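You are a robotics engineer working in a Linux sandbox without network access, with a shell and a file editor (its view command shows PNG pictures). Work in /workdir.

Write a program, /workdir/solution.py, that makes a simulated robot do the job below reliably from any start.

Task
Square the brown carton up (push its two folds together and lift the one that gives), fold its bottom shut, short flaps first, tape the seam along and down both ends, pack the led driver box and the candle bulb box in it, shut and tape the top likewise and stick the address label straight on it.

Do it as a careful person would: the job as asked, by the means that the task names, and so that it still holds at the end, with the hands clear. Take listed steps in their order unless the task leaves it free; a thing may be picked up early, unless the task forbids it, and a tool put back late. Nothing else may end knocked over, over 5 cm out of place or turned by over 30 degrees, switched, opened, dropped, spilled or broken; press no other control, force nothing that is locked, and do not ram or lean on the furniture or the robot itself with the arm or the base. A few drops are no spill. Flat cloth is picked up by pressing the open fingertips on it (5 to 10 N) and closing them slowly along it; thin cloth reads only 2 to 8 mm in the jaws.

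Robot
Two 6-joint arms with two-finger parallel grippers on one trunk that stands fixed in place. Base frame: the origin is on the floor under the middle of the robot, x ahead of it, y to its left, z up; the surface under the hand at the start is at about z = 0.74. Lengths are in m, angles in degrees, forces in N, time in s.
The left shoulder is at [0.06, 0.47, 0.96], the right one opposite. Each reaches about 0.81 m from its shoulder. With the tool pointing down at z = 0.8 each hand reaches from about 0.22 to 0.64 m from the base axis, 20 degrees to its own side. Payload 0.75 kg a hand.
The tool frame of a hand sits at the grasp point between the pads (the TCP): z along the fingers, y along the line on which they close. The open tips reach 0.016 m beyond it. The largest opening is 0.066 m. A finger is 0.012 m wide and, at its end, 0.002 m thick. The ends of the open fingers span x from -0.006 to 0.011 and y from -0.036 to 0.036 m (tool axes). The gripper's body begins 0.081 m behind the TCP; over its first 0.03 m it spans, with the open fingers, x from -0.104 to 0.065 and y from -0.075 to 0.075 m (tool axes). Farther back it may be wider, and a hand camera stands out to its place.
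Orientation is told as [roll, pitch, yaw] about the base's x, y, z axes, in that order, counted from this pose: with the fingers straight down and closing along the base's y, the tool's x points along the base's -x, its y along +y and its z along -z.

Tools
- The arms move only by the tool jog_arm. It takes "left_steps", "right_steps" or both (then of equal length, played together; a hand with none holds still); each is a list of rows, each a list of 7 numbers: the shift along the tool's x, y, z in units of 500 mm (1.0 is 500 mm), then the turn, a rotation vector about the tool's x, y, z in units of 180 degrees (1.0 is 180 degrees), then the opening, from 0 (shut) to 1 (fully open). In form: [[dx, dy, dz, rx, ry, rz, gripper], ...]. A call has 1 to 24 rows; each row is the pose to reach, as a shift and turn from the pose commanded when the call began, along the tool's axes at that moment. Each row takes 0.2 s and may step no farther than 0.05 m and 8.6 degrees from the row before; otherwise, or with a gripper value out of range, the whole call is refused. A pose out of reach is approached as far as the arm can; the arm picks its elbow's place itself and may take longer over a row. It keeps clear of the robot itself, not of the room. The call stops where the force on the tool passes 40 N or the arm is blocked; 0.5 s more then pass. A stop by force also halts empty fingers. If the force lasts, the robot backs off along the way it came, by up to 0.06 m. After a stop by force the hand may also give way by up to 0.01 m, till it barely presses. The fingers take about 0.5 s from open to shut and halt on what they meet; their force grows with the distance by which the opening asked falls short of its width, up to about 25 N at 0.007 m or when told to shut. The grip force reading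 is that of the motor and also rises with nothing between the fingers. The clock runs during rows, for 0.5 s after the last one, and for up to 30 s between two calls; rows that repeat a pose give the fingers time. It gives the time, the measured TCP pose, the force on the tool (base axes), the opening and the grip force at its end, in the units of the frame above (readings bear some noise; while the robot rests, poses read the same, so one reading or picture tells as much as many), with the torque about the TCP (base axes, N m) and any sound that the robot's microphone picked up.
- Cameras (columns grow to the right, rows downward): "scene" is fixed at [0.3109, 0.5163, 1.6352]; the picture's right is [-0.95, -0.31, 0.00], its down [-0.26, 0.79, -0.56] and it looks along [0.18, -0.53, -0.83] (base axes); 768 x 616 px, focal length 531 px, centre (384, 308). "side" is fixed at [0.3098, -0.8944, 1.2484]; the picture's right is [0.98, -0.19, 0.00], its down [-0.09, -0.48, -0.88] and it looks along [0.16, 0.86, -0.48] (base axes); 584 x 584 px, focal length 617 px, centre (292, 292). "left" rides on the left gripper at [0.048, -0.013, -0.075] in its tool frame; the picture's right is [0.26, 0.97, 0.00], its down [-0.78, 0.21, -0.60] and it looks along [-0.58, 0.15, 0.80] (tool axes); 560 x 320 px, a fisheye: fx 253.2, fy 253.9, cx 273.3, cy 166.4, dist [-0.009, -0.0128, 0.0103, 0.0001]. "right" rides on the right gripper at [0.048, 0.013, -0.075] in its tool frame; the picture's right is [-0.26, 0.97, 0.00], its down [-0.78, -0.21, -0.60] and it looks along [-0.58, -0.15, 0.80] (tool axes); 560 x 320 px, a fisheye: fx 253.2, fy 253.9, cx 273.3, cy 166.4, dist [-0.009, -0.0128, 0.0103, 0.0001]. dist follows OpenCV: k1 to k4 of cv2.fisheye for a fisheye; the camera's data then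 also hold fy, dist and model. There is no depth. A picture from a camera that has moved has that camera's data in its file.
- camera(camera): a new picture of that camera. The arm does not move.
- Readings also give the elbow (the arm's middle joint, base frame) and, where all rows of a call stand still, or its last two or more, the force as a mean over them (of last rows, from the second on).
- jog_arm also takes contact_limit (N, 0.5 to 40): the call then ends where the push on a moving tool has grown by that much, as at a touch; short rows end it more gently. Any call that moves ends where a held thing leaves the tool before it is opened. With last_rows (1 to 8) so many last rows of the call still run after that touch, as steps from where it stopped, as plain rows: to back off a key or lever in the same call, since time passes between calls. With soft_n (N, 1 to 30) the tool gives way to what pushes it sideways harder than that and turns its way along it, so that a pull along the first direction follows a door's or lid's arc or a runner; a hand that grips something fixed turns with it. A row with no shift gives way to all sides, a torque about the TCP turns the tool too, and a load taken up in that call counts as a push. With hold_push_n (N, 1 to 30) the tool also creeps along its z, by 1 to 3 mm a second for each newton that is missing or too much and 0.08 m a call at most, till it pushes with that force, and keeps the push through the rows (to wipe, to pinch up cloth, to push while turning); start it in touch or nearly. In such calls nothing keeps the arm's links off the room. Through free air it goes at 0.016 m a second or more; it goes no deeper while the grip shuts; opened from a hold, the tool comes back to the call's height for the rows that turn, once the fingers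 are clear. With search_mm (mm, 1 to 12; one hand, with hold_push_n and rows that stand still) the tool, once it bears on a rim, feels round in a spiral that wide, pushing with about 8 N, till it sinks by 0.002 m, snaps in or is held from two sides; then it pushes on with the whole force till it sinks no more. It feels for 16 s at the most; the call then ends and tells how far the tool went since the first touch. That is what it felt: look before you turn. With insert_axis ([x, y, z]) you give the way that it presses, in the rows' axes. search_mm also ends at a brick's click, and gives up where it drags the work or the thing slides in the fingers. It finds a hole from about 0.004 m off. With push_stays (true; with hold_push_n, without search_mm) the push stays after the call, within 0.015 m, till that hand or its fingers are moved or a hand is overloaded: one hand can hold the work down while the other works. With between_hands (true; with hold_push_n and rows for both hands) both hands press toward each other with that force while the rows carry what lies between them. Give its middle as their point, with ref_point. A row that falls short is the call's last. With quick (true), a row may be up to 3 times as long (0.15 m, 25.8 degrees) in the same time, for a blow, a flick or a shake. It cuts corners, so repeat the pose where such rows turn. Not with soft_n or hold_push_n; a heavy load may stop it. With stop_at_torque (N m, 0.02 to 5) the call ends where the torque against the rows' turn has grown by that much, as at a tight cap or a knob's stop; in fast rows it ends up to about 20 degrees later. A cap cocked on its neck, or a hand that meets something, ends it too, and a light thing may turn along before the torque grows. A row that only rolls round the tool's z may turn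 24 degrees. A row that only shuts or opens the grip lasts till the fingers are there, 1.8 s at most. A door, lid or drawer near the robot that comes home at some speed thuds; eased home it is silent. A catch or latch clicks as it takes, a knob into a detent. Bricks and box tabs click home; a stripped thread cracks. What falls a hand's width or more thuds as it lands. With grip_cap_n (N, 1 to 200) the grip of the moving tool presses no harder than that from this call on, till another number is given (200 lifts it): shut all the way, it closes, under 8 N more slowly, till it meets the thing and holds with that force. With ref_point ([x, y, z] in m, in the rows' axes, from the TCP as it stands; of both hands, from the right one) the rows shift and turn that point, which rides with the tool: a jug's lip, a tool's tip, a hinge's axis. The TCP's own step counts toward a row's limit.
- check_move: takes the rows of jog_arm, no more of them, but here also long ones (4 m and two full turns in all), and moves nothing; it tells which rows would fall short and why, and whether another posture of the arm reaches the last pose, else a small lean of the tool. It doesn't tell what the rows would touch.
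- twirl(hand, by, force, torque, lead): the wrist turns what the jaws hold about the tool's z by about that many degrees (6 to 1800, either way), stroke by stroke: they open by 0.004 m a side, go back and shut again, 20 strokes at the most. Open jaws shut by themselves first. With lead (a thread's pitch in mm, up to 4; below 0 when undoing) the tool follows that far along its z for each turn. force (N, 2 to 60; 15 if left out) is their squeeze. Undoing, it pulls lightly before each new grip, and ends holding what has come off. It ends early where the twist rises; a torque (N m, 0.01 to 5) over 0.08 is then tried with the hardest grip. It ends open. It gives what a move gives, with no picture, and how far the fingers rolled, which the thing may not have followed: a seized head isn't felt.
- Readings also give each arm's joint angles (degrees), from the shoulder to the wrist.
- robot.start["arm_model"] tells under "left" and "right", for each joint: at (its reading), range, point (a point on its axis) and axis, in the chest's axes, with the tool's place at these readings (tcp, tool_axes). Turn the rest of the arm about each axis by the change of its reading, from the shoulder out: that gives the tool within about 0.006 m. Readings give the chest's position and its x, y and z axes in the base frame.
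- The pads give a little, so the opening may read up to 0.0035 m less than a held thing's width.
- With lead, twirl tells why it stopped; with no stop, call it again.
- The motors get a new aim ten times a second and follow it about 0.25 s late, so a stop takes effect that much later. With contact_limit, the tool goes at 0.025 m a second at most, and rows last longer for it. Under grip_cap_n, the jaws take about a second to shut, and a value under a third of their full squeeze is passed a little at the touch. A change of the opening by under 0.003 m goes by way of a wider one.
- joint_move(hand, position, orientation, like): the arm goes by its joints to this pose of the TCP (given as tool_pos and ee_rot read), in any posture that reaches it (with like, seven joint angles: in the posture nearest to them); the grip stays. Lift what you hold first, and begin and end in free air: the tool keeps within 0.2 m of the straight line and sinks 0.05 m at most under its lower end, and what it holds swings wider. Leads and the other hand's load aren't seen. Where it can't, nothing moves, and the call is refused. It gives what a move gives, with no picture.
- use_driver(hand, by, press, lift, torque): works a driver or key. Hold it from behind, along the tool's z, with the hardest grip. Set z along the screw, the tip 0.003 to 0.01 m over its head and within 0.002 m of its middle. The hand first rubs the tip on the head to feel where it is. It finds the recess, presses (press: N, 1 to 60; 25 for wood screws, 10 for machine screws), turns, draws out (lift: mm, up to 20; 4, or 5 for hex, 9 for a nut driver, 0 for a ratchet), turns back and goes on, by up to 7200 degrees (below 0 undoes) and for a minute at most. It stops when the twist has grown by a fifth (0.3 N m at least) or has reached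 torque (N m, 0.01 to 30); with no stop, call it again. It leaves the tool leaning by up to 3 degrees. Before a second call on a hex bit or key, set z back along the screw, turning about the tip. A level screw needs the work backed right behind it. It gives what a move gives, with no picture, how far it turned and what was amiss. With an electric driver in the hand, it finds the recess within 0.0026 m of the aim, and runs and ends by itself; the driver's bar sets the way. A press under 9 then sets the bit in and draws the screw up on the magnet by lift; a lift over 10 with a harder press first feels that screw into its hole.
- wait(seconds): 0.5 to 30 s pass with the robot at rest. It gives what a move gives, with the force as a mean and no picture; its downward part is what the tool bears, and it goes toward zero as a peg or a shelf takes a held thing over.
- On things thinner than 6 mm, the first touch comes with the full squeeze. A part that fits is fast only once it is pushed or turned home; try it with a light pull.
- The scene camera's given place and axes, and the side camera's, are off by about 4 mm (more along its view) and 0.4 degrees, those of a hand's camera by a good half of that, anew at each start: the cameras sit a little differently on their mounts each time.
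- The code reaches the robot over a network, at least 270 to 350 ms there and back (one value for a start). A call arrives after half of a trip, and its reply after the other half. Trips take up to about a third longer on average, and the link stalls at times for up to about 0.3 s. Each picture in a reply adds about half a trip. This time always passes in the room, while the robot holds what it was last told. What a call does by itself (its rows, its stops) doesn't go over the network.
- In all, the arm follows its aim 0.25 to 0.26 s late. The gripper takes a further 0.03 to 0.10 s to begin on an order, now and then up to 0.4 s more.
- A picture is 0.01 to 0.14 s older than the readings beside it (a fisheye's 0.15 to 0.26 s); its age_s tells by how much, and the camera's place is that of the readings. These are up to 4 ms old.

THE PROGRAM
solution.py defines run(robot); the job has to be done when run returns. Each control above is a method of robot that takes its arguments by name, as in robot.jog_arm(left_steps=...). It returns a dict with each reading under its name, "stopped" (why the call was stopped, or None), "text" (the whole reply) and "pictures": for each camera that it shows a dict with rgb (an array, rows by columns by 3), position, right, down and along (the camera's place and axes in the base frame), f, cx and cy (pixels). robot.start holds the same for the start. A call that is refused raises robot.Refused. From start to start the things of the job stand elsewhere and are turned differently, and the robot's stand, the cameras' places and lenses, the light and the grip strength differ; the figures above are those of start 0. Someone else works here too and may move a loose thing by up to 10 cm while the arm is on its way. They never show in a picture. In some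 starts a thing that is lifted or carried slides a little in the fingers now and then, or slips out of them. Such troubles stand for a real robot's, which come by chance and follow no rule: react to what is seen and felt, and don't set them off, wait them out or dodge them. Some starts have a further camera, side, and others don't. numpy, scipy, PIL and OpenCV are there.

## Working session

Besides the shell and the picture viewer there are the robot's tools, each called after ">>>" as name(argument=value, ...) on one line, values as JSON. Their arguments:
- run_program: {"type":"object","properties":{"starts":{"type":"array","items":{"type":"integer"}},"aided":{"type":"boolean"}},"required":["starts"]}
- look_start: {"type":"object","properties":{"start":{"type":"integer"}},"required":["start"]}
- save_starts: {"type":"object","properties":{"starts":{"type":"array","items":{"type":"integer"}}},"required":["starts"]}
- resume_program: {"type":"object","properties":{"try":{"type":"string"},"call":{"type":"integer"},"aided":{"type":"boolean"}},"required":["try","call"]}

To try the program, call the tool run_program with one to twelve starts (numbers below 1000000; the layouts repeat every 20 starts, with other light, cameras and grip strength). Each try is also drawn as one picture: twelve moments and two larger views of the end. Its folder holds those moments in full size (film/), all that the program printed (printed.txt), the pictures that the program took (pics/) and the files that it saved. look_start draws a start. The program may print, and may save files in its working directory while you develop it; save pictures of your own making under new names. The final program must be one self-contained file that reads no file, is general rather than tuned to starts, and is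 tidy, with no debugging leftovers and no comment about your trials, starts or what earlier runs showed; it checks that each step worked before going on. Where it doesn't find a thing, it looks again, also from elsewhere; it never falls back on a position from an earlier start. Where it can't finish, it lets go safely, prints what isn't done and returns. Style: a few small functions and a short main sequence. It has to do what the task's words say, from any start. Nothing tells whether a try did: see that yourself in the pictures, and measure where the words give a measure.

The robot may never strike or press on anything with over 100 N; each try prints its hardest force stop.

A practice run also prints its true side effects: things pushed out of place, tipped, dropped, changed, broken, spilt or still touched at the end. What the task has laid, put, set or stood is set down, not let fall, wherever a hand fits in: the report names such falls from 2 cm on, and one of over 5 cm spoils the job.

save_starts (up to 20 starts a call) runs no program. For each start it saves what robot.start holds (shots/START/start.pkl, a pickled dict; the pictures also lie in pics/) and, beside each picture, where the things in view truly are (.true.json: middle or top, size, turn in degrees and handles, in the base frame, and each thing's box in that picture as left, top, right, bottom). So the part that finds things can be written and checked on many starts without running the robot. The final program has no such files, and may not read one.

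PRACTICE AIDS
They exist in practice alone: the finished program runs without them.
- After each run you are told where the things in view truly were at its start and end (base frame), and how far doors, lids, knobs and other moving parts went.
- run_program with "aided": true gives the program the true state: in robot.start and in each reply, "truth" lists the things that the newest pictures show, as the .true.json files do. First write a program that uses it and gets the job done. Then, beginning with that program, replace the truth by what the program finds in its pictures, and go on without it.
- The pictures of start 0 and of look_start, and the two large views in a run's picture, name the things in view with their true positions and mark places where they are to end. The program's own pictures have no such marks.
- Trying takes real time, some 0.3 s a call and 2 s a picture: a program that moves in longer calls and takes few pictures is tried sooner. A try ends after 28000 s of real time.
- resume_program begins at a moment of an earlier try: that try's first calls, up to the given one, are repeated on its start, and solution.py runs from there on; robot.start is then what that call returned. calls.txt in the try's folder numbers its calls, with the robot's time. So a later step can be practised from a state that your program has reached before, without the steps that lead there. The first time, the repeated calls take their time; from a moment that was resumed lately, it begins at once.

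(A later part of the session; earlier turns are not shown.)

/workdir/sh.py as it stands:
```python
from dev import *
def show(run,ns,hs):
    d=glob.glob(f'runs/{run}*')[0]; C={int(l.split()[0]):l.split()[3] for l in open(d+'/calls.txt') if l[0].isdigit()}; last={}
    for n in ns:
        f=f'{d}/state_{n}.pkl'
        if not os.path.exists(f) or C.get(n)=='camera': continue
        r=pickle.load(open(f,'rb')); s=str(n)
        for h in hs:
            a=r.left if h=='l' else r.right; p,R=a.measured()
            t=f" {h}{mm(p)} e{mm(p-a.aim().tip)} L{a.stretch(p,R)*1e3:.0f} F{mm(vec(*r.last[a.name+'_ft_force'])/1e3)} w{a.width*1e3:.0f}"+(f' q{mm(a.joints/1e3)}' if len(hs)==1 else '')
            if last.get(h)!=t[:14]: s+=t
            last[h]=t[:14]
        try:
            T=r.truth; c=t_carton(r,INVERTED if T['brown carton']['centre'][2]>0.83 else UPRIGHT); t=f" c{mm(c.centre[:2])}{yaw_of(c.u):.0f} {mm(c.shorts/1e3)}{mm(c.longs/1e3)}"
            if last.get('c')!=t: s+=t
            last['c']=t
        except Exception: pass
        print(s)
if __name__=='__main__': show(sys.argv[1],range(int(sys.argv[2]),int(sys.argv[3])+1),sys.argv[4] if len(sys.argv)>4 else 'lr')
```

```bash
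cd /workdir && md5sum solution.py && wc -l solution.py src/* && ls runs | tail -15
```

```text
7e938e6a7c14859988685240fef5aaf8  solution.py
  1683 solution.py
   387 src/a_core.py
   215 src/b1_vision.py
    79 src/b2_things.py
   143 src/b3_look.py
   252 src/c_carton.py
   250 src/d_tape.py
   213 src/e_pack.py
    66 src/f_label.py
    78 src/g_main.py
  3366 total
090_start109
090_start110
090_start111
096_start102
096_start104
096_start109
096_start110
096_start111
096_start209
096_start218
096_start226
096_start230
096_start235
096_start263
096_start288
```

```bash
cd /workdir && cat src/c_carton.py
```

```text
# ---------------------------------------------------------------- squaring the carton up

def pair(pose):
    """The aims of the left and the right hand from pose(-1) and pose(1)."""
    return pose(-1), pose(1)


def drag_flat(rig, start, *goals):
    """Drags the flat carton with the left fingertips pressed on its middle."""
    points = [p + 0.009 * Z for p in (start, *goals)]
    axes = reach_down(rig.left, points, heading(70))
    rig.approach(rig.left, Aim(points[0] + 0.07 * Z, axes, 0), Aim(points[0] + 0.015 * Z))
    rig.go(rig.left, Aim(points[0], force=-5 * Z), *map(Aim, points[1:]), step=0.015, hold=1)
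    rig.shift(rig.left, 0.07 * Z)


def push_track(flat, corner, angle):
    """Contact points, push directions and centres while a push near a corner turns the flat carton."""
    track, centre, n = [], flat.centre, 1 + int(abs(angle) / 4)
    for i in range(n + 1):
        u = rot(Z, angle * i / n) @ flat.u
        push = corner * np.sign(angle) * left_of(u)
        track.append((centre + corner * 0.145 * u - 0.121 * push, push, centre))
        centre = centre + push * 0.08 * np.radians(abs(angle) / n)
    return track


def turning_plan(rig, flat, angle):
    """The corner to push and the shift that gives the flat carton and the hand room for the turn."""
    plans = []
    for corner in (1, -1):
        track = push_track(flat, corner, angle)
        shift = vec(max(0.43, rig.edge + 0.16), 0.24, TABLE) - (track[0][2] + track[-1][2]) / 2
        xs = [(point - 0.03 * push + shift)[0] for point, push, _ in track]
        extra = max(0.28 - min(xs), 0) - max(max(xs) - 0.63, 0)
        plans.append((abs(extra), corner, shift + extra * X))
    return min(plans)[1:]


def turn_flat(rig, flat, angle):
    """Turns the flat carton by about that angle with a push on its edge."""
    angle = np.clip(angle - 2 * np.sign(angle), -60, 60) / 1.1
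    corner, shift = turning_plan(rig, flat, angle)
    if norm(shift) > 0.03:
        drag_flat(rig, flat.centre, flat.centre + shift)
        return
    track = [(point - 0.010 * push + 0.004 * Z, push) for point, push, _ in push_track(flat, corner, angle)]
    axes = reach_down(rig.left, [point - 0.03 * push for point, push in track], heading(70))
    first, last = track[0][0] - 0.022 * track[0][1], track[-1][0] - 0.012 * track[-1][1]
    rig.approach(rig.left, Aim(first + 0.07 * Z, axes, 0), Aim(first))
    rig.go(rig.left, *[Aim(point) for point, _ in track], Aim(last), step=0.015)
    rig.shift(rig.left, 0.07 * Z)


def place_flat(rig):
    """Brings the flat carton between the hands, the fold that gives on the right."""
    goal = vec(np.clip(rig.edge + 0.1, 0.365, 0.41), 0.04, TABLE)
    for _ in range(24):
        flat = find_flat(rig, [rig.left])
        angle = wrap(-90 - yaw_of(flat.u))
        near = norm(flat.centre - goal) < 0.06
        if abs(angle) > (12 if near else 6):
            turn_flat(rig, flat, angle)
        elif norm(flat.centre - goal) > 0.02:
            drag_flat(rig, flat.centre, vec(goal[0], flat.centre[1], TABLE), goal)
        else:
            return
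    raise Trouble("the flat carton does not go to its place")


def chisel(tube):
    """The left hand as a stop at the fold that stays on the table."""
    return Aim(tube.centre - 0.101 * tube.u + 0.003 * Z, lean(tube.u, 42, -tube.u), 0)


def on_wall(tube, angle, along, out=0.0):
    """A point on the lying tube's right wall when that stands at the given angle."""
    up, normal = tube.u * cos(angle) + Z * sin(angle), tube.u * sin(angle) - Z * cos(angle)
    return tube.centre + 0.1 * tube.u + 0.0037 * Z + along * up + out * normal


def open_tube(rig, flat):
    """Pushes the two folds together and lifts the right one till the walls stand."""
    u, tube = flat.u, Tube(flat.centre - 0.07 * flat.u, flat.u, 0)
    ramp = lambda tilt: lean(-u, tilt, -left_of(u))
    stop, lift = chisel(tube), Aim(flat.centre + 0.173 * u + 0.006 * Z, ramp(32), 1)
    apart = stop._replace(tip=stop.tip - 0.013 * u), lift._replace(tip=lift.tip + 0.013 * u)
    rig.approach_both(raised_pair(apart, 0.1), raised_pair(apart, 0.012))
    rig.both([aim._replace(tip=aim.tip - 0.003 * Z, force=-2 * Z) for aim in apart], hold=2)
    stop = stop._replace(tip=at_height(stop.tip, rig.left.measured()[0][2] + 0.0015))
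    low = at_height(lift.tip, rig.right.measured()[0][2] - 0.002)
    squeeze = lambda force, tip, tilt=32: (stop._replace(force=force * u), Aim(tip, ramp(tilt), 1, -force * u))
    rig.both(squeeze(3, low), step=0.006, hold=1)
    rig.both(squeeze(5, low + 0.017 * Z), step=0.006, hold=1)
    rig.both(squeeze(12, low + 0.017 * Z), hold=2)
    arc = [(17, 0.141, 8, 35), (37, 0.138, 5, 40), (57, 0.134, 4, 45), (77, 0.129, 4, 50), (86, 0.129, 3, 50)]
    arc += [(70, 0.131, 0, 48), (50, 0.135, 0, 45), (30, 0.138, 0, 45)]
    rig.both(*[squeeze(force, on_wall(tube, angle, r), tilt) for angle, r, force, tilt in arc], step=0.012)
    rig.both(*[[Aim(arm.aim().tip - 0.05 * arm.side * u + up * Z, force=NONE) for arm in rig.arms] for up in (0.01, 0.15)])


def hook(tube, angle, force=NONE):
    """The right hand with one finger behind the right wall and the other over the top wall."""
    axes = lean(-tube.u, np.interp(angle, [37, 90], [60, 32]), Z - tube.u)
    return Aim(on_wall(tube, angle, 0.128, 0.007) + 0.015 * axes[:, 1], axes, 0.45, force)


def set_creases(rig, tube):
    """Bends the walls past square, so far that they spring back to square."""
    u, stop, start = tube.u, chisel(tube), hook(tube, tube.angle)
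    apart = stop._replace(tip=stop.tip - 0.013 * u), start._replace(tip=start.tip + 0.04 * u)
    rig.approach_both(raised_pair(apart, 0.12), raised_pair(apart, 0.012))
    rig.go(rig.left, Aim(apart[0].tip - 0.003 * Z, force=-2 * Z), hold=2)
    rig.go(rig.left, Aim(at_height(stop.tip, rig.left.measured()[0][2] + 0.0015), force=NONE), step=0.006)
    rig.go(rig.right, start, *[hook(tube, a, -3 * u) for a in np.linspace(tube.angle, 90, 6)], step=0.012)
    rig.go(rig.right, Aim(rig.right.aim().tip - 0.004 * Z, force=-3 * u - 8 * Z), hold=1)
    top = lambda a: Aim(on_wall(tube, a, 0.14) - 0.058 * u + 0.003 * Z, lean(u, 38, -u), 0,
                        -np.interp(a, [90, 130], [10, 5]) * Z)
    aside = rig.left.aim().tip - 0.04 * u
    rig.go(rig.left, Aim(aside + 0.01 * Z, force=NONE), Aim(at_height(aside, TABLE + 0.185)),
           raised(top(90), 0.035), raised(top(90), 0.008))
    rig.go(rig.left, top(90), hold=1)
    rig.go(rig.right, Aim(rig.right.aim().tip + 0.015 * Z + 0.01 * u, force=NONE),
           Aim(rig.right.aim().tip + 0.06 * Z + 0.1 * u))
    rig.go(rig.left, *map(top, np.linspace(90, 140, 7)), step=0.012, hold=2)
    rig.go(rig.left, *[raised(top(a), 0.004) for a in np.linspace(140, 100, 4)], step=0.015)
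    rig.shift(rig.left, 0.06 * Z)


def square_up(rig):
    """Makes a square tube of the flat carton, and returns it."""
    for _ in range(5):
        tube = find_tube(rig)
        if abs(tube.angle - 90) < 12:
            return tube
        if tube.angle > 20:
            set_creases(rig, tube)
        else:
            open_tube(rig, find_flat(rig, rig.arms))
    raise Trouble("the carton does not stay square")


def clamp(centre, axis, half, pitch, roll=0, force=0):
    """Both hands on opposite walls; axis points to the right hand, roll turns about it."""
    return pair(lambda s: Aim(centre + s * half * axis, rot(axis, roll) @ facing(-s * axis, pitch),
                              0.75, -s * force * axis))


def check_clamp(rig, width):
    gap = norm(rig.left.measured()[0] - rig.right.measured()[0])
    expect(-0.013 < gap - width < 0.021, "the carton is not between the hands")


def taping_place(rig):
    """Where the standing carton is taped, and the direction of its seam there."""
    x = np.clip(rig.edge + 0.095, 0.35, 0.405)
    return vec(x, 0.15 - 0.5 * x, TABLE), heading(13 - 100 * x)


def packing_place(rig):
    """Where it is packed: far enough out for the hands to keep off the robot."""
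    place, u = taping_place(rig)
    return vec(max(place[0], 0.37), place[1] + 0.03, TABLE), rot(Z, -4) @ u


def stand_up(rig):
    """Squares the lying tube up and stands it on its top flaps."""
    tube = square_up(rig)
    centre = on_wall(tube, tube.angle, 0.07) - 0.1 * tube.u
    place = vec(taping_place(rig)[0][0] + 0.015, 0.02, TABLE + 0.121)
    across = unit(tube.u + 0.004 * (90 - tube.angle) * Z)    # so that the squeeze rights the walls
    wide = clamp(centre - 0.012 * tube.u, tube.u, 0.137, 35)    # the right hand is to touch first
    carry = [clamp(at_height(centre, TABLE + 0.155), tube.u, 0.104, 15, 0, 8),
             clamp(place + 0.034 * Z, -Y, 0.104, 0, -90, 8)]
    rig.approach_both(raised_pair(wide, 0.12), wide, then=carry)
    rig.both(clamp(centre - 0.006 * tube.u, across, 0.104, 35, 0, 8), step=0.01, hold=2)
    check_clamp(rig, 0.207)
    rig.both(*carry, step=0.02, turn=5)
    rig.both(clamp(place, -Y, 0.104, 0, -90, 8), step=0.01, hold=1)
    rig.both(clamp(place, -Y, 0.13, 0, -90), step=0.01)
    rig.both(clamp(place + 0.13 * Z, -Y, 0.18, 20, -45))


# ---------------------------------------------------------------- folding the flaps

def straddle(carton, s, inside, height, tilt, grip=1.0, force=NONE):
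    """A hand across the end wall at s: its inner fingertip so far inside it and above its hinge."""
    u = carton.u
    axes = rot(u, 8) @ lean(-s * u, tilt, -u)
    finger = carton.centre + s * (0.1 - inside) * u + (height - 0.002) * Z
    return Aim(finger - s * 0.033 * grip * axes[:, 1], axes, grip, force)


def on_short(carton, s, angle):
    """The inner finger on the short flap at s, which is folded in by that angle."""
    up, push = vec(sin(angle), cos(angle)), vec(cos(angle), -sin(angle))
    inside, height = 0.04 * up - 0.004 * push
    force = 3 * (-s * carton.u * push[0] + Z * push[1])
    return straddle(carton, s, inside, height, np.interp(angle, [0, 90], [25, 5]), force=force)


def deep(carton, s, grip=1.0, force=NONE):
    """A hand with the end wall at s midway between its fingers."""
    return straddle(carton, s, 0.033 * grip, -0.02, 0, grip, force)


def push_shorts(rig, carton, then=()):
    """Folds both short flaps in from outside and dips the inner fingers into the carton."""
    ready = pair(lambda s: straddle(carton, s, -0.04, 0.048, 25))
    rig.approach_both(raised_pair(ready, 0.07), ready, then=then)
    rig.both(*[pair(lambda s: on_short(carton, s, a)) for a in range(0, 91, 15)], step=0.012)
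    rig.both(pair(lambda s: deep(carton, s, 1, 2 * s * carton.u - 3.5 * Z)), step=0.008, hold=1)


def fold_bottom_shorts(rig):
    """Creases the short flaps against the walls and, holding it by them, turns the carton for taping."""
    carton = find_carton(rig, INVERTED, OPEN)
    place, u = taping_place(rig)
    turn = wrap(yaw_of(u) - yaw_of(carton.u))
    way = [carton._replace(centre=carton.centre + t * at_height(place - carton.centre, 0) + 0.008 * Z,
                           u=rot(Z, t * turn) @ carton.u) for t in np.linspace(0, 1, 7)]
    goal = way[-1]._replace(centre=way[-1].centre - 0.008 * Z)
    carry = [pair(lambda s: deep(c, s, 0)) for c in way + [goal]]
    push_shorts(rig, carton, carry)
    rig.both(pair(lambda s: deep(carton, s, 0)), hold=3)
    expect(all(0.002 < arm.width < 0.012 for arm in rig.arms), "the short flaps are not pinched")
    rig.both(*carry, step=0.015, turn=4, hold=1)
    rig.both(pair(lambda s: deep(goal, s)), hold=1)
    rig.both(pair(lambda s: straddle(goal, s, 0.025, 0.01, 0)), step=0.015)
    rig.shift(rig.arms, 0.085 * Z)


def on_long(carton, s, angle, out=0.007, press=1.0, radius=0.055):
    """A hand on the long flap on its side s, which is folded in by that angle."""
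    inward = s * left_of(carton.u)
    up, push = inward * sin(angle) + Z * cos(angle), inward * cos(angle) - Z * sin(angle)
    tip = carton.centre - 0.07 * inward + radius * up - out * push
    force = press * 0.0066 * (0.42 * max(angle, 0) + 5) / radius * push
    axes = facing(inward, np.interp(angle, [0, 90], [25, 40])) if s < 0 else lean(inward, 40, left_of(inward))
    return Aim(tip, axes, 0.7, force)


def fold_bottom_longs(rig):
    """Creases both long flaps at once; they spring half open again."""
    carton = find_carton(rig, INVERTED, SHORTS_IN)
    ready = pair(lambda s: on_long(carton, s, 0, 0.025, 0))
    fold = [pair(lambda s: on_long(carton, s, a)) for a in range(0, 91, 15)]
    rig.approach_both(raised_pair(ready, 0.06), ready, then=fold)
    rig.both(*fold, step=0.012, hold=1)
    rig.both(pair(lambda s: on_long(carton, s, 40, 0.015, 0)), raised_pair(ready, 0.06))
```

```bash
cd /workdir && cat src/e_pack.py src/g_main.py
```

```text
# ---------------------------------------------------------------- turning over and packing

BOX_GRIP = 12


def turn_over(rig):
    """Lifts the carton by its long walls and stands it on its taped bottom."""
    carton = find_carton(rig, INVERTED, SHUT)
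    place, u = packing_place(rig)
    centre, start, end = carton.centre - 0.0505 * Z, -left_of(carton.u), -left_of(u)
    first = lambda height, half, pitch, force: clamp(centre + height * Z, start, half, -pitch, 198, force)
    last = lambda height, half, pitch, force: clamp(place + height * Z, end, half, pitch, 18, force)
    carry = [first(0.07, 0.074, 5, 9)]
    carry += [clamp(place + 0.2 * Z, end, 0.074, 0, roll, 9) for roll in range(168, 17, -30)]
    carry += [last(0.13, 0.074, 20, 9), last(0.07, 0.074, 38, 9)]
    rig.approach_both(first(0.1, 0.12, 18, 0), first(0, 0.105, 18, 0), then=carry)
    rig.both(first(0, 0.074, 18, 9), step=0.01, hold=2)
    check_clamp(rig, 0.147)
    rig.both(*carry, step=0.02, turn=5)
    rig.both(last(0.052, 0.074, 38, 9), step=0.006, hold=1)
    rig.both(last(0.056, 0.1, 38, 0), step=0.01)
    rig.both(last(0.1, 0.13, 30, 0), last(0.24, 0.16, 30, 0))


def inside_long(carton, s, angle, gap=0.004, press=1.0):
    """Shut fingers on the inner face of the long flap on its side s, which is bent out by that angle."""
    inward = s * left_of(carton.u)
    up, push = Z * cos(angle) - inward * sin(angle), -inward * cos(angle) - Z * sin(angle)
    axes = facing(inward, 60) if s < 0 else lean(inward, 30, -inward)
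    return Aim(carton.centre - 0.07 * inward + 0.052 * up - gap * push, axes, 0,
               press * 0.12 * (0.42 * angle + 5) * push)


def spread_longs(rig):
    """Bends both long flaps outward to make room for the hand."""
    carton = find_carton(rig, UPRIGHT, OPEN)
    ready = pair(lambda s: inside_long(carton, s, 0, 0.024, 0))
    bend = [pair(lambda s: inside_long(carton, s, a)) for a in range(10, 71, 15)]
    rig.approach_both(raised_pair(ready, 0.07), ready, then=bend)
    rig.both(*bend, step=0.012, hold=1)
    rig.both(pair(lambda s: inside_long(carton, s, 30, 0.015, 0)), raised_pair(ready, 0.07))


def box_aim(arm, box):
    """The open hand round the long sides of a box."""
    aims = [within_reach(arm, Aim(at_height(box.centre, TABLE + 0.018), facing(s * box.u, 90), 1)) for s in (1, -1)]
    return min(aims, key=lambda aim: abs(arm.postures(aim.tip, aim.axes)[0][5] + 60))


def pick_box(rig, shape, box, height):
    """Lifts a box so high with the right hand; returns the aim at which it was gripped."""
    arm, grasp = rig.right, box_aim(rig.right, box)
    back = lambda by: grasp._replace(tip=grasp.tip - by * grasp.axes[:, 2])
    rig.approach(arm, raised(back(0.06), 0.1), back(0.06), hold=1)
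    grasp = grasp._replace(tip=at_height(confirm(rig, arm, shape, box).centre, grasp.tip[2]))
    rig.go(arm, back(0.035), grasp, step=0.012, hold=1, contact_limit=20)
    rig.go(arm, Aim(grip=0), hold=5, grip_cap_n=BOX_GRIP)
    expect(0.034 < arm.width < 0.058, f"the {shape.name} is not in the jaws")
    arm.load, rig.put_back = (NONE, 1.5), partial(set_down, aim=grasp._replace(grip=0))
    rig.shift(arm, height * Z)
    return grasp._replace(grip=0)


def set_down(rig, aim):
    """Sets the box in the right hand on the table."""
    rig.approach(rig.right, raised(aim, 0.11), raised(aim, 0.02))
    rig.go(rig.right, aim, step=0.008, hold=1)
    let_go(rig, rig.right)


def parking_place(rig, other):
    """A place for a box on the right, clear of the work and of the other box."""
    line = lambda centre, u: centre + np.linspace(-0.05, 0.05, 5)[:, None] * u
    places = [vec(max(rig.edge + 0.05, 0.32) + x, y, other.centre[2]) for y in (-0.385, -0.46, -0.55) for x in (0, 0.045, 0.095)]
    gap = lambda place: np.linalg.norm(line(place, Y)[:, None] - line(*other), axis=2).min()
    return max(places, key=lambda place: min(gap(place), 0.088))


def park_box(rig, shape):
    """Moves a box aside if it lies where the hands will work on the carton."""
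    for _ in range(4):
        box = find_box(rig, shape)
        if box.centre[1] + 0.068 * abs(box.u[1]) + 0.025 * abs(box.u[0]) < -0.28:
            return
        other = find_box(rig, BOXES[1 - BOXES.index(shape)])
        grasp, goal = pick_box(rig, shape, box, 0.11), box_aim(rig.right, Thing(parking_place(rig, other), Y))
        set_down(rig, Aim(goal.tip, rot(Z, yaw_of(goal.axes[:, 1]) - yaw_of(grasp.axes[:, 1])) @ grasp.axes, 0))
        rig.places[shape.name] = goal.tip
    raise Trouble(f"the {shape.name} does not stay out of the way")


def let_go(rig, arm):
    arm.load, rig.put_back = (NONE, 0.0), None
    rig.go(arm, Aim(grip=0.9), hold=2, grip_cap_n=200)
    rig.shift(arm, 0.07 * Z, step=0.015)
    rig.shift(arm, 0.11 * Z)


def lower_box(rig, carton, side):
    """Sets the box in the right hand down in the carton, against its far end and on one side."""
    arm, u = rig.right, carton.u
    spot = at_height(carton.centre + side * 0.034 * left_of(u), TABLE + 0.039)
    axes = rot(u, side * 13) @ facing(u, 90)
    over, *down = [within_reach(arm, Aim(spot + along * u + height * Z, axes, 0))
                   for along, height in ((0.01, 0.2), (0.01, 0.09), (0.015, 0.03), (0.03, 0.012), (0.03, 0))]
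    rig.swing({arm: [over, *down]})
    rig.go(arm, *down, step=0.012, hold=1)
    let_go(rig, arm)


def pack_box(rig, shape):
    """Puts a box in the carton, the first on its right side and the second on its left."""
    carton = find_carton(rig, UPRIGHT, SPREAD)
    pick_box(rig, shape, find_box(rig, shape), 0.23)
    lower_box(rig, carton, -1 if shape is BOXES[0] else 1)


def share_inside(rig, shape, carton, view):
    """How much of the carton's floor shows a box's colour from a view."""
    inside = at_height(carton.centre, TABLE + 0.047)
    picture, = look(rig, [rig.right], inside, view)
    floor = np.moveaxis(np.mgrid[-0.09:0.091:0.005, -0.06:0.061:0.005, :1], 0, 3) @ rot(Z, yaw_of(carton.u)).T
    return np.mean(sample(picture.evidence(*shape.parts()), picture.project(inside + floor)) > 0.9)


def check_packed(rig, shape):
    """Sees a box in the carton from above; if its top glares, from aslant."""
    carton = find_carton(rig, UPRIGHT, SPREAD)
    rest(rig, rig.left)
    views = (70, 82, 0.46, 0), (20, 66, 0.46, 0), (110, 66, 0.46, 0)
    expect(any(share_inside(rig, shape, carton, view) > 0.05 for view in views), f"the {shape.name} is not in the carton")


def move_carton(rig, carton, place, u):
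    """Takes the packed carton by its long walls, beside the boxes, to a place on the table, its seam along u."""
    def hold(spot, axis, up, half, force):
        return clamp(at_height(spot + 0.018 * axis, UPRIGHT - 0.035 + up), -left_of(axis), half, -29, 192, force)

    carry = [hold(carton.centre, carton.u, 0.008, 0.074, 9), hold(place, u, 0.008, 0.074, 9), hold(place, u, 0, 0.074, 9)]
    rig.approach_both(hold(carton.centre, carton.u, 0.13, 0.12, 0), hold(carton.centre, carton.u, 0, 0.1, 0), then=carry)
    rig.both(hold(carton.centre, carton.u, 0, 0.074, 9), step=0.01, hold=2)
    check_clamp(rig, 0.147)
    rig.both(*carry, step=0.012, turn=3, hold=1)
    rig.both(hold(place, u, 0, 0.1, 0), step=0.01)
    rig.both(hold(place, u, 0.15, 0.13, 0))


def turn_for_taping(rig):
    """Moves the carton to where the gun reaches all of it and keeps off the label."""
    place, u = taping_place(rig)
    if norm(at_height(find_label(rig).centre, TABLE) - place - 0.14 * u) < 0.11:
        place, u = place + vec(-0.005, 0.05, 0), rot(Z, 5) @ u
    move_carton(rig, find_carton(rig, UPRIGHT, HALF_SHUT), place, u)


def on_far_short(carton, angle, out=0.006, press=1.0):
    """The right hand's shut fingers on the far short flap, ever nearer its hinge, so as to weigh the carton down."""
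    u, radius = carton.u, np.interp(angle, [30, 100], [0.05, 0.026])
    up, push = Z * cos(angle) - u * sin(angle), -u * cos(angle) - Z * sin(angle)
    return Aim(carton.centre + 0.102 * u - 0.0037 * Z + radius * up - out * push,
               rot(u, 12) @ facing(-u, np.interp(angle, [0, 90], [85, 65])), 0,
               press * 0.0068 * (0.42 * angle + 5) / radius * push)


def fold_top_shorts(rig, carton):
    """Folds the short flaps in. The near one is creased; the boxes hinder that at the far one, which stays held."""
    aside = carton._replace(centre=carton.centre - 0.022 * left_of(carton.u))
    ready = straddle(aside, -1, -0.04, 0.048, 25), on_far_short(aside, 0, 0.035, 0)
    fold = [(on_short(aside, -1, a), on_far_short(aside, a)) for a in range(0, 91, 15)]
    dip = deep(aside, -1, 1, -2 * carton.u - 3.5 * Z), on_far_short(aside, 102, 0.003)
    rig.approach_both(raised_pair(ready, 0.06), ready, then=[*fold, dip])
    rig.both(*fold, step=0.012)
    rig.both(dip, step=0.008, hold=1)
    rig.go(rig.left, deep(aside, -1, 0), hold=3)
    expect(0.002 < rig.left.width < 0.012, "the near short flap is not pinched")
    rig.go(rig.left, deep(aside, -1), hold=1)
    rig.go(rig.left, straddle(aside, -1, 0.025, 0.01, 0), step=0.015)
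    rig.shift(rig.left, 0.085 * Z)


def gather_longs(rig, carton):
    """Bends the spread long flaps back up, both at once, so that the carton stays where it is."""
    ready = pair(lambda s: on_long(carton, s, -35, 0.025, 0))
    over = [raised(aim, 0.08)._replace(grip=0.7) for aim in pair(lambda s: on_long(carton, s, -35, 0.04, 0))]
    bend = [pair(lambda s: on_long(carton, s, a, radius=0.06)) for a in (-30, -15, 0, 15)]
    rig.approach_both(over, ready, then=bend)
    rig.both(*bend, step=0.012, hold=1)
    rig.both(pair(lambda s: on_long(carton, s, -15, 0.025, 0)), over)


def fold_long(rig, arm, carton):
    """Folds the long flap on that hand's side and stays on it; sliding toward the hinge keeps the carton down."""
    s = -arm.side
    ready = on_long(carton, s, -20, 0.03, 0, 0.062)
    rig.approach(arm, raised(ready, 0.08), ready)
    rig.go(arm, *[on_long(carton, s, a, radius=np.interp(a, (-15, 60), (0.063, 0.044))) for a in range(-15, 91, 15)],
           step=0.012)
    rig.go(arm, Aim(force=-12 * Z))


def fold_top(rig):
    """Folds the top flaps, the short ones first, and creases them so that they stay half shut."""
    gather_longs(rig, find_carton(rig, UPRIGHT, SPREAD))
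    carton = find_carton(rig, UPRIGHT, OPEN)
    near, far = [carton._replace(centre=carton.centre + along * carton.u) for along in (-0.035, 0.02)]
    fold_top_shorts(rig, carton)
    fold_long(rig, rig.left, near)
    rig.shift(rig.right, 0.1 * Z - 0.02 * left_of(carton.u))
    fold_long(rig, rig.right, far)
    rig.both((on_long(near, -1, 40, 0.015, 0), on_long(far, 1, 40, 0.015, 0)),
             raised_pair((on_long(near, -1, 0, 0.025, 0), on_long(far, 1, 0, 0.025, 0)), 0.06))


# ---------------------------------------------------------------- the job

def still_holds(rig):
    """Whether something is in the right hand's jaws, once they have had the time to shut."""
    rig.go(rig.right, Aim(force=NONE), hold=4)
    return rig.right.width > 0.01


def withdraw(rig):
    """Puts back what the right hand carries, lets go and draws both hands back."""
    for _ in range(3):
        with suppress(Trouble):
            if rig.put_back and still_holds(rig):
                lift_clear(rig)
                rig.put_back(rig)
    rig.put_back = None
    for arm in rig.arms:
        arm.contact, arm.load = NONE, (NONE, 0.0)
        with suppress(Trouble):
            rig.go(arm, Aim(grip=max(arm.grip, 0.8), force=NONE), hold=2, grip_cap_n=200)
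            rig.shift(arm, -0.04 * arm.aim().axes[:, 2] + 0.01 * Z, step=0.015)
        with suppress(Trouble):
            rig.shift(arm, max(1.06 - arm.aim().tip[2], 0) * Z)


def tried(rig, name, action, *arguments):
    """Runs an action or a check; tells whether it went well."""
    try:
        action(rig, *arguments)
        return True
    except Trouble as trouble:
        print(f"{name}: {trouble}")
        withdraw(rig)
        return False


def attempt(rig, name, step, check=None):
    """Does a step, and anew as long as its check fails; tells whether it was done."""
    for _ in range(4):
        went_well = tried(rig, name, *step)
        if tried(rig, name, *check) if check else went_well:
            return True
    return False


# The name, the action and, unless that checks its own result, the check; both with their arguments.
STEPS = [
    ("look over the table", [survey]),
    ("make room at the led driver box", [park_box, BOXES[0]]),
    ("make room at the candle bulb box", [park_box, BOXES[1]]),
    ("bring the carton between the hands", [place_flat]),
    ("look at it closely", [calibrate]),
    ("square it up and stand it bottom up", [stand_up], [check_flaps, INVERTED, OPEN]),
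    ("fold the short bottom flaps", [fold_bottom_shorts], [check_flaps, INVERTED, SHORTS_IN]),
    ("fold the long bottom flaps", [fold_bottom_longs], [check_flaps, INVERTED, HALF_SHUT, SHUT]),
    ("tape the bottom", [tape_seam, INVERTED], [check_tape, INVERTED]),
    ("turn the carton over", [turn_over], [check_flaps, UPRIGHT, OPEN, SPREAD]),
    ("spread the top flaps", [spread_longs], [check_flaps, UPRIGHT, SPREAD]),
    ("pack the led driver box", [pack_box, BOXES[0]], [check_packed, BOXES[0]]),
    ("pack the candle bulb box", [pack_box, BOXES[1]], [check_packed, BOXES[1]]),
    ("fold the top flaps", [fold_top], [check_flaps, UPRIGHT, HALF_SHUT, SHUT]),
    ("turn the carton for taping", [turn_for_taping]),
    ("tape the top", [tape_seam, UPRIGHT], [check_tape, UPRIGHT]),
    ("turn the carton toward the label", [turn_for_label]),
    ("stick the label on", [stick_label], [check_label]),
]


def run(robot):
    rig = Rig(robot)
    for i, step in enumerate(STEPS):
        if not attempt(rig, *step):
            print("Not done:", ", ".join(name for name, *_ in STEPS[i:]))
            break
    with suppress(Trouble):
        rest(rig, *rig.arms)
```

```bash
cd /workdir && python3 sh.py 096_start111 378 398 l; echo; python3 sh.py 096_start109 405 424 l
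```

```text
378 l[426 119 947] e[0 0 1] L500 F[2 0 -4] w46 q[20 36 80 68 86 61] c[363 1]-28 [0 0][-4 -2]
380 l[311 195 1095] e[1 0 -3] L371 F[5 -2 3] w66 q[28 -22 116 43 57 118]
383 l[203 66 938] e[0 -2 2] L422 F[-2 6 0] w66 q[81 10 103 -24 62 152]
384 l[203 69 877] e[-1 1 1] L399 F[1 0 3] w66 q[81 14 109 -28 52 158]
385 l[266 24 845] e[-4 -6 3] L502 F[-3 5 5] w66 q[68 34 79 -6 68 130] c[362 0]-28 [80 88][-4 -2]
386 l[267 23 841] e[3 -9 20] L511 F[-3 8 20] w66 q[66 36 76 -4 71 129] c[362 0]-28 [89 97][-4 1]
387 l[265 22 841] e[1 -10 19] L511 F[-1 -1 20] w0 q[66 36 76 -3 72 128] c[363 -1]-28 [93 97][-4 1]
388 l[256 21 839] e[-8 -11 18] L511 F[-6 3 20] w51 q[67 36 76 -3 72 128] c[370 -7]-27 [94 98][-4 1]
389 l[260 25 872] e[-1 -3 1] L521 F[2 -1 -4] w53 q[67 34 72 -3 79 128] c[370 -7]-27 [92 98][-4 1]
390 l[261 29 1063] e[0 2 3] L569 F[-2 7 -5] w53 q[67 25 52 -3 101 126] c[370 -7]-27 [54 98][-4 1]
391 l[260 29 1063] e[0 1 3] L569 F[-1 3 -2] w53 q[67 25 52 -3 101 126] c[369 -8]-27 [54 101][-4 -13]
392 c[370 -10]-28 [54 59][-4 -10]
393 l[260 28 1063] e[0 1 3] L569 F[-1 2 0] w53 q[67 25 51 -3 101 126]
394 l[310 194 1095] e[0 -1 -3] L371 F[5 -3 3] w66 q[28 -22 116 43 56 118]
397 l[311 194 1095] e[1 -1 -3] L370 F[4 -2 1] w66 q[28 -22 116 43 56 118]
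398 l[303 224 1134] e[1 0 -1] L388 F[0 -1 -4] w66 q[23 -26 112 42 66 120]

406 l[308 192 1095] e[0 2 -3] L371 F[6 -2 3] w66 q[29 -22 116 43 55 120] c[361 -3]-28 [0 0][0 -4]
409 l[200 58 937] e[-2 -1 1] L432 F[1 6 -2] w66 q[82 11 100 -23 62 153]
410 l[201 58 875] e[-1 -1 -1] L412 F[0 0 2] w66 q[82 17 106 -27 53 159]
411 l[268 20 844] e[-1 -1 1] L508 F[-4 7 4] w66 q[68 35 78 -5 69 132] c[361 -4]-28 [82 87][0 -4]
412 l[268 19 839] e[6 -5 18] L516 F[-2 8 19] w66 q[66 37 75 -2 71 131] c[361 -4]-28 [90 96][-1 -2]
413 l[262 16 840] e[-1 -8 19] L517 F[-4 7 19] w0 q[67 37 74 -1 72 130] c[363 -5]-28 [94 96][-1 -2]
414 l[255 14 835] e[-8 -10 13] L517 F[-3 3 12] w52 q[68 38 74 -1 72 130] c[368 -10]-27 [108 97][-1 -2]
415 l[260 18 874] e[0 -1 2] L529 F[1 -2 -4] w52 q[67 36 70 -1 79 130] c[368 -10]-27 [92 97][-1 -2]
416 l[260 20 1065] e[0 1 5] L570 F[-1 2 -4] w52 q[67 25 51 -2 98 128] c[368 -10]-27 [58 97][-1 -2]
417 l[260 20 1066] e[0 1 6] L570 F[2 0 -2] w52 q[67 25 51 -2 99 128] c[368 -10]-27 [57 101][-1 -14]
418 c[368 -14]-29 [57 58][-1 -12]
419 l[259 20 1067] e[-1 1 7] L570 F[0 -1 -2] w52 q[68 25 51 -2 99 128]
420 l[310 191 1096] e[1 1 -2] L373 F[5 -4 2] w66 q[29 -22 116 44 55 119]
423
424 l[303 219 1135] e[1 0 0] L391 F[1 -2 -4] w66 q[24 -26 111 43 64 121]
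```

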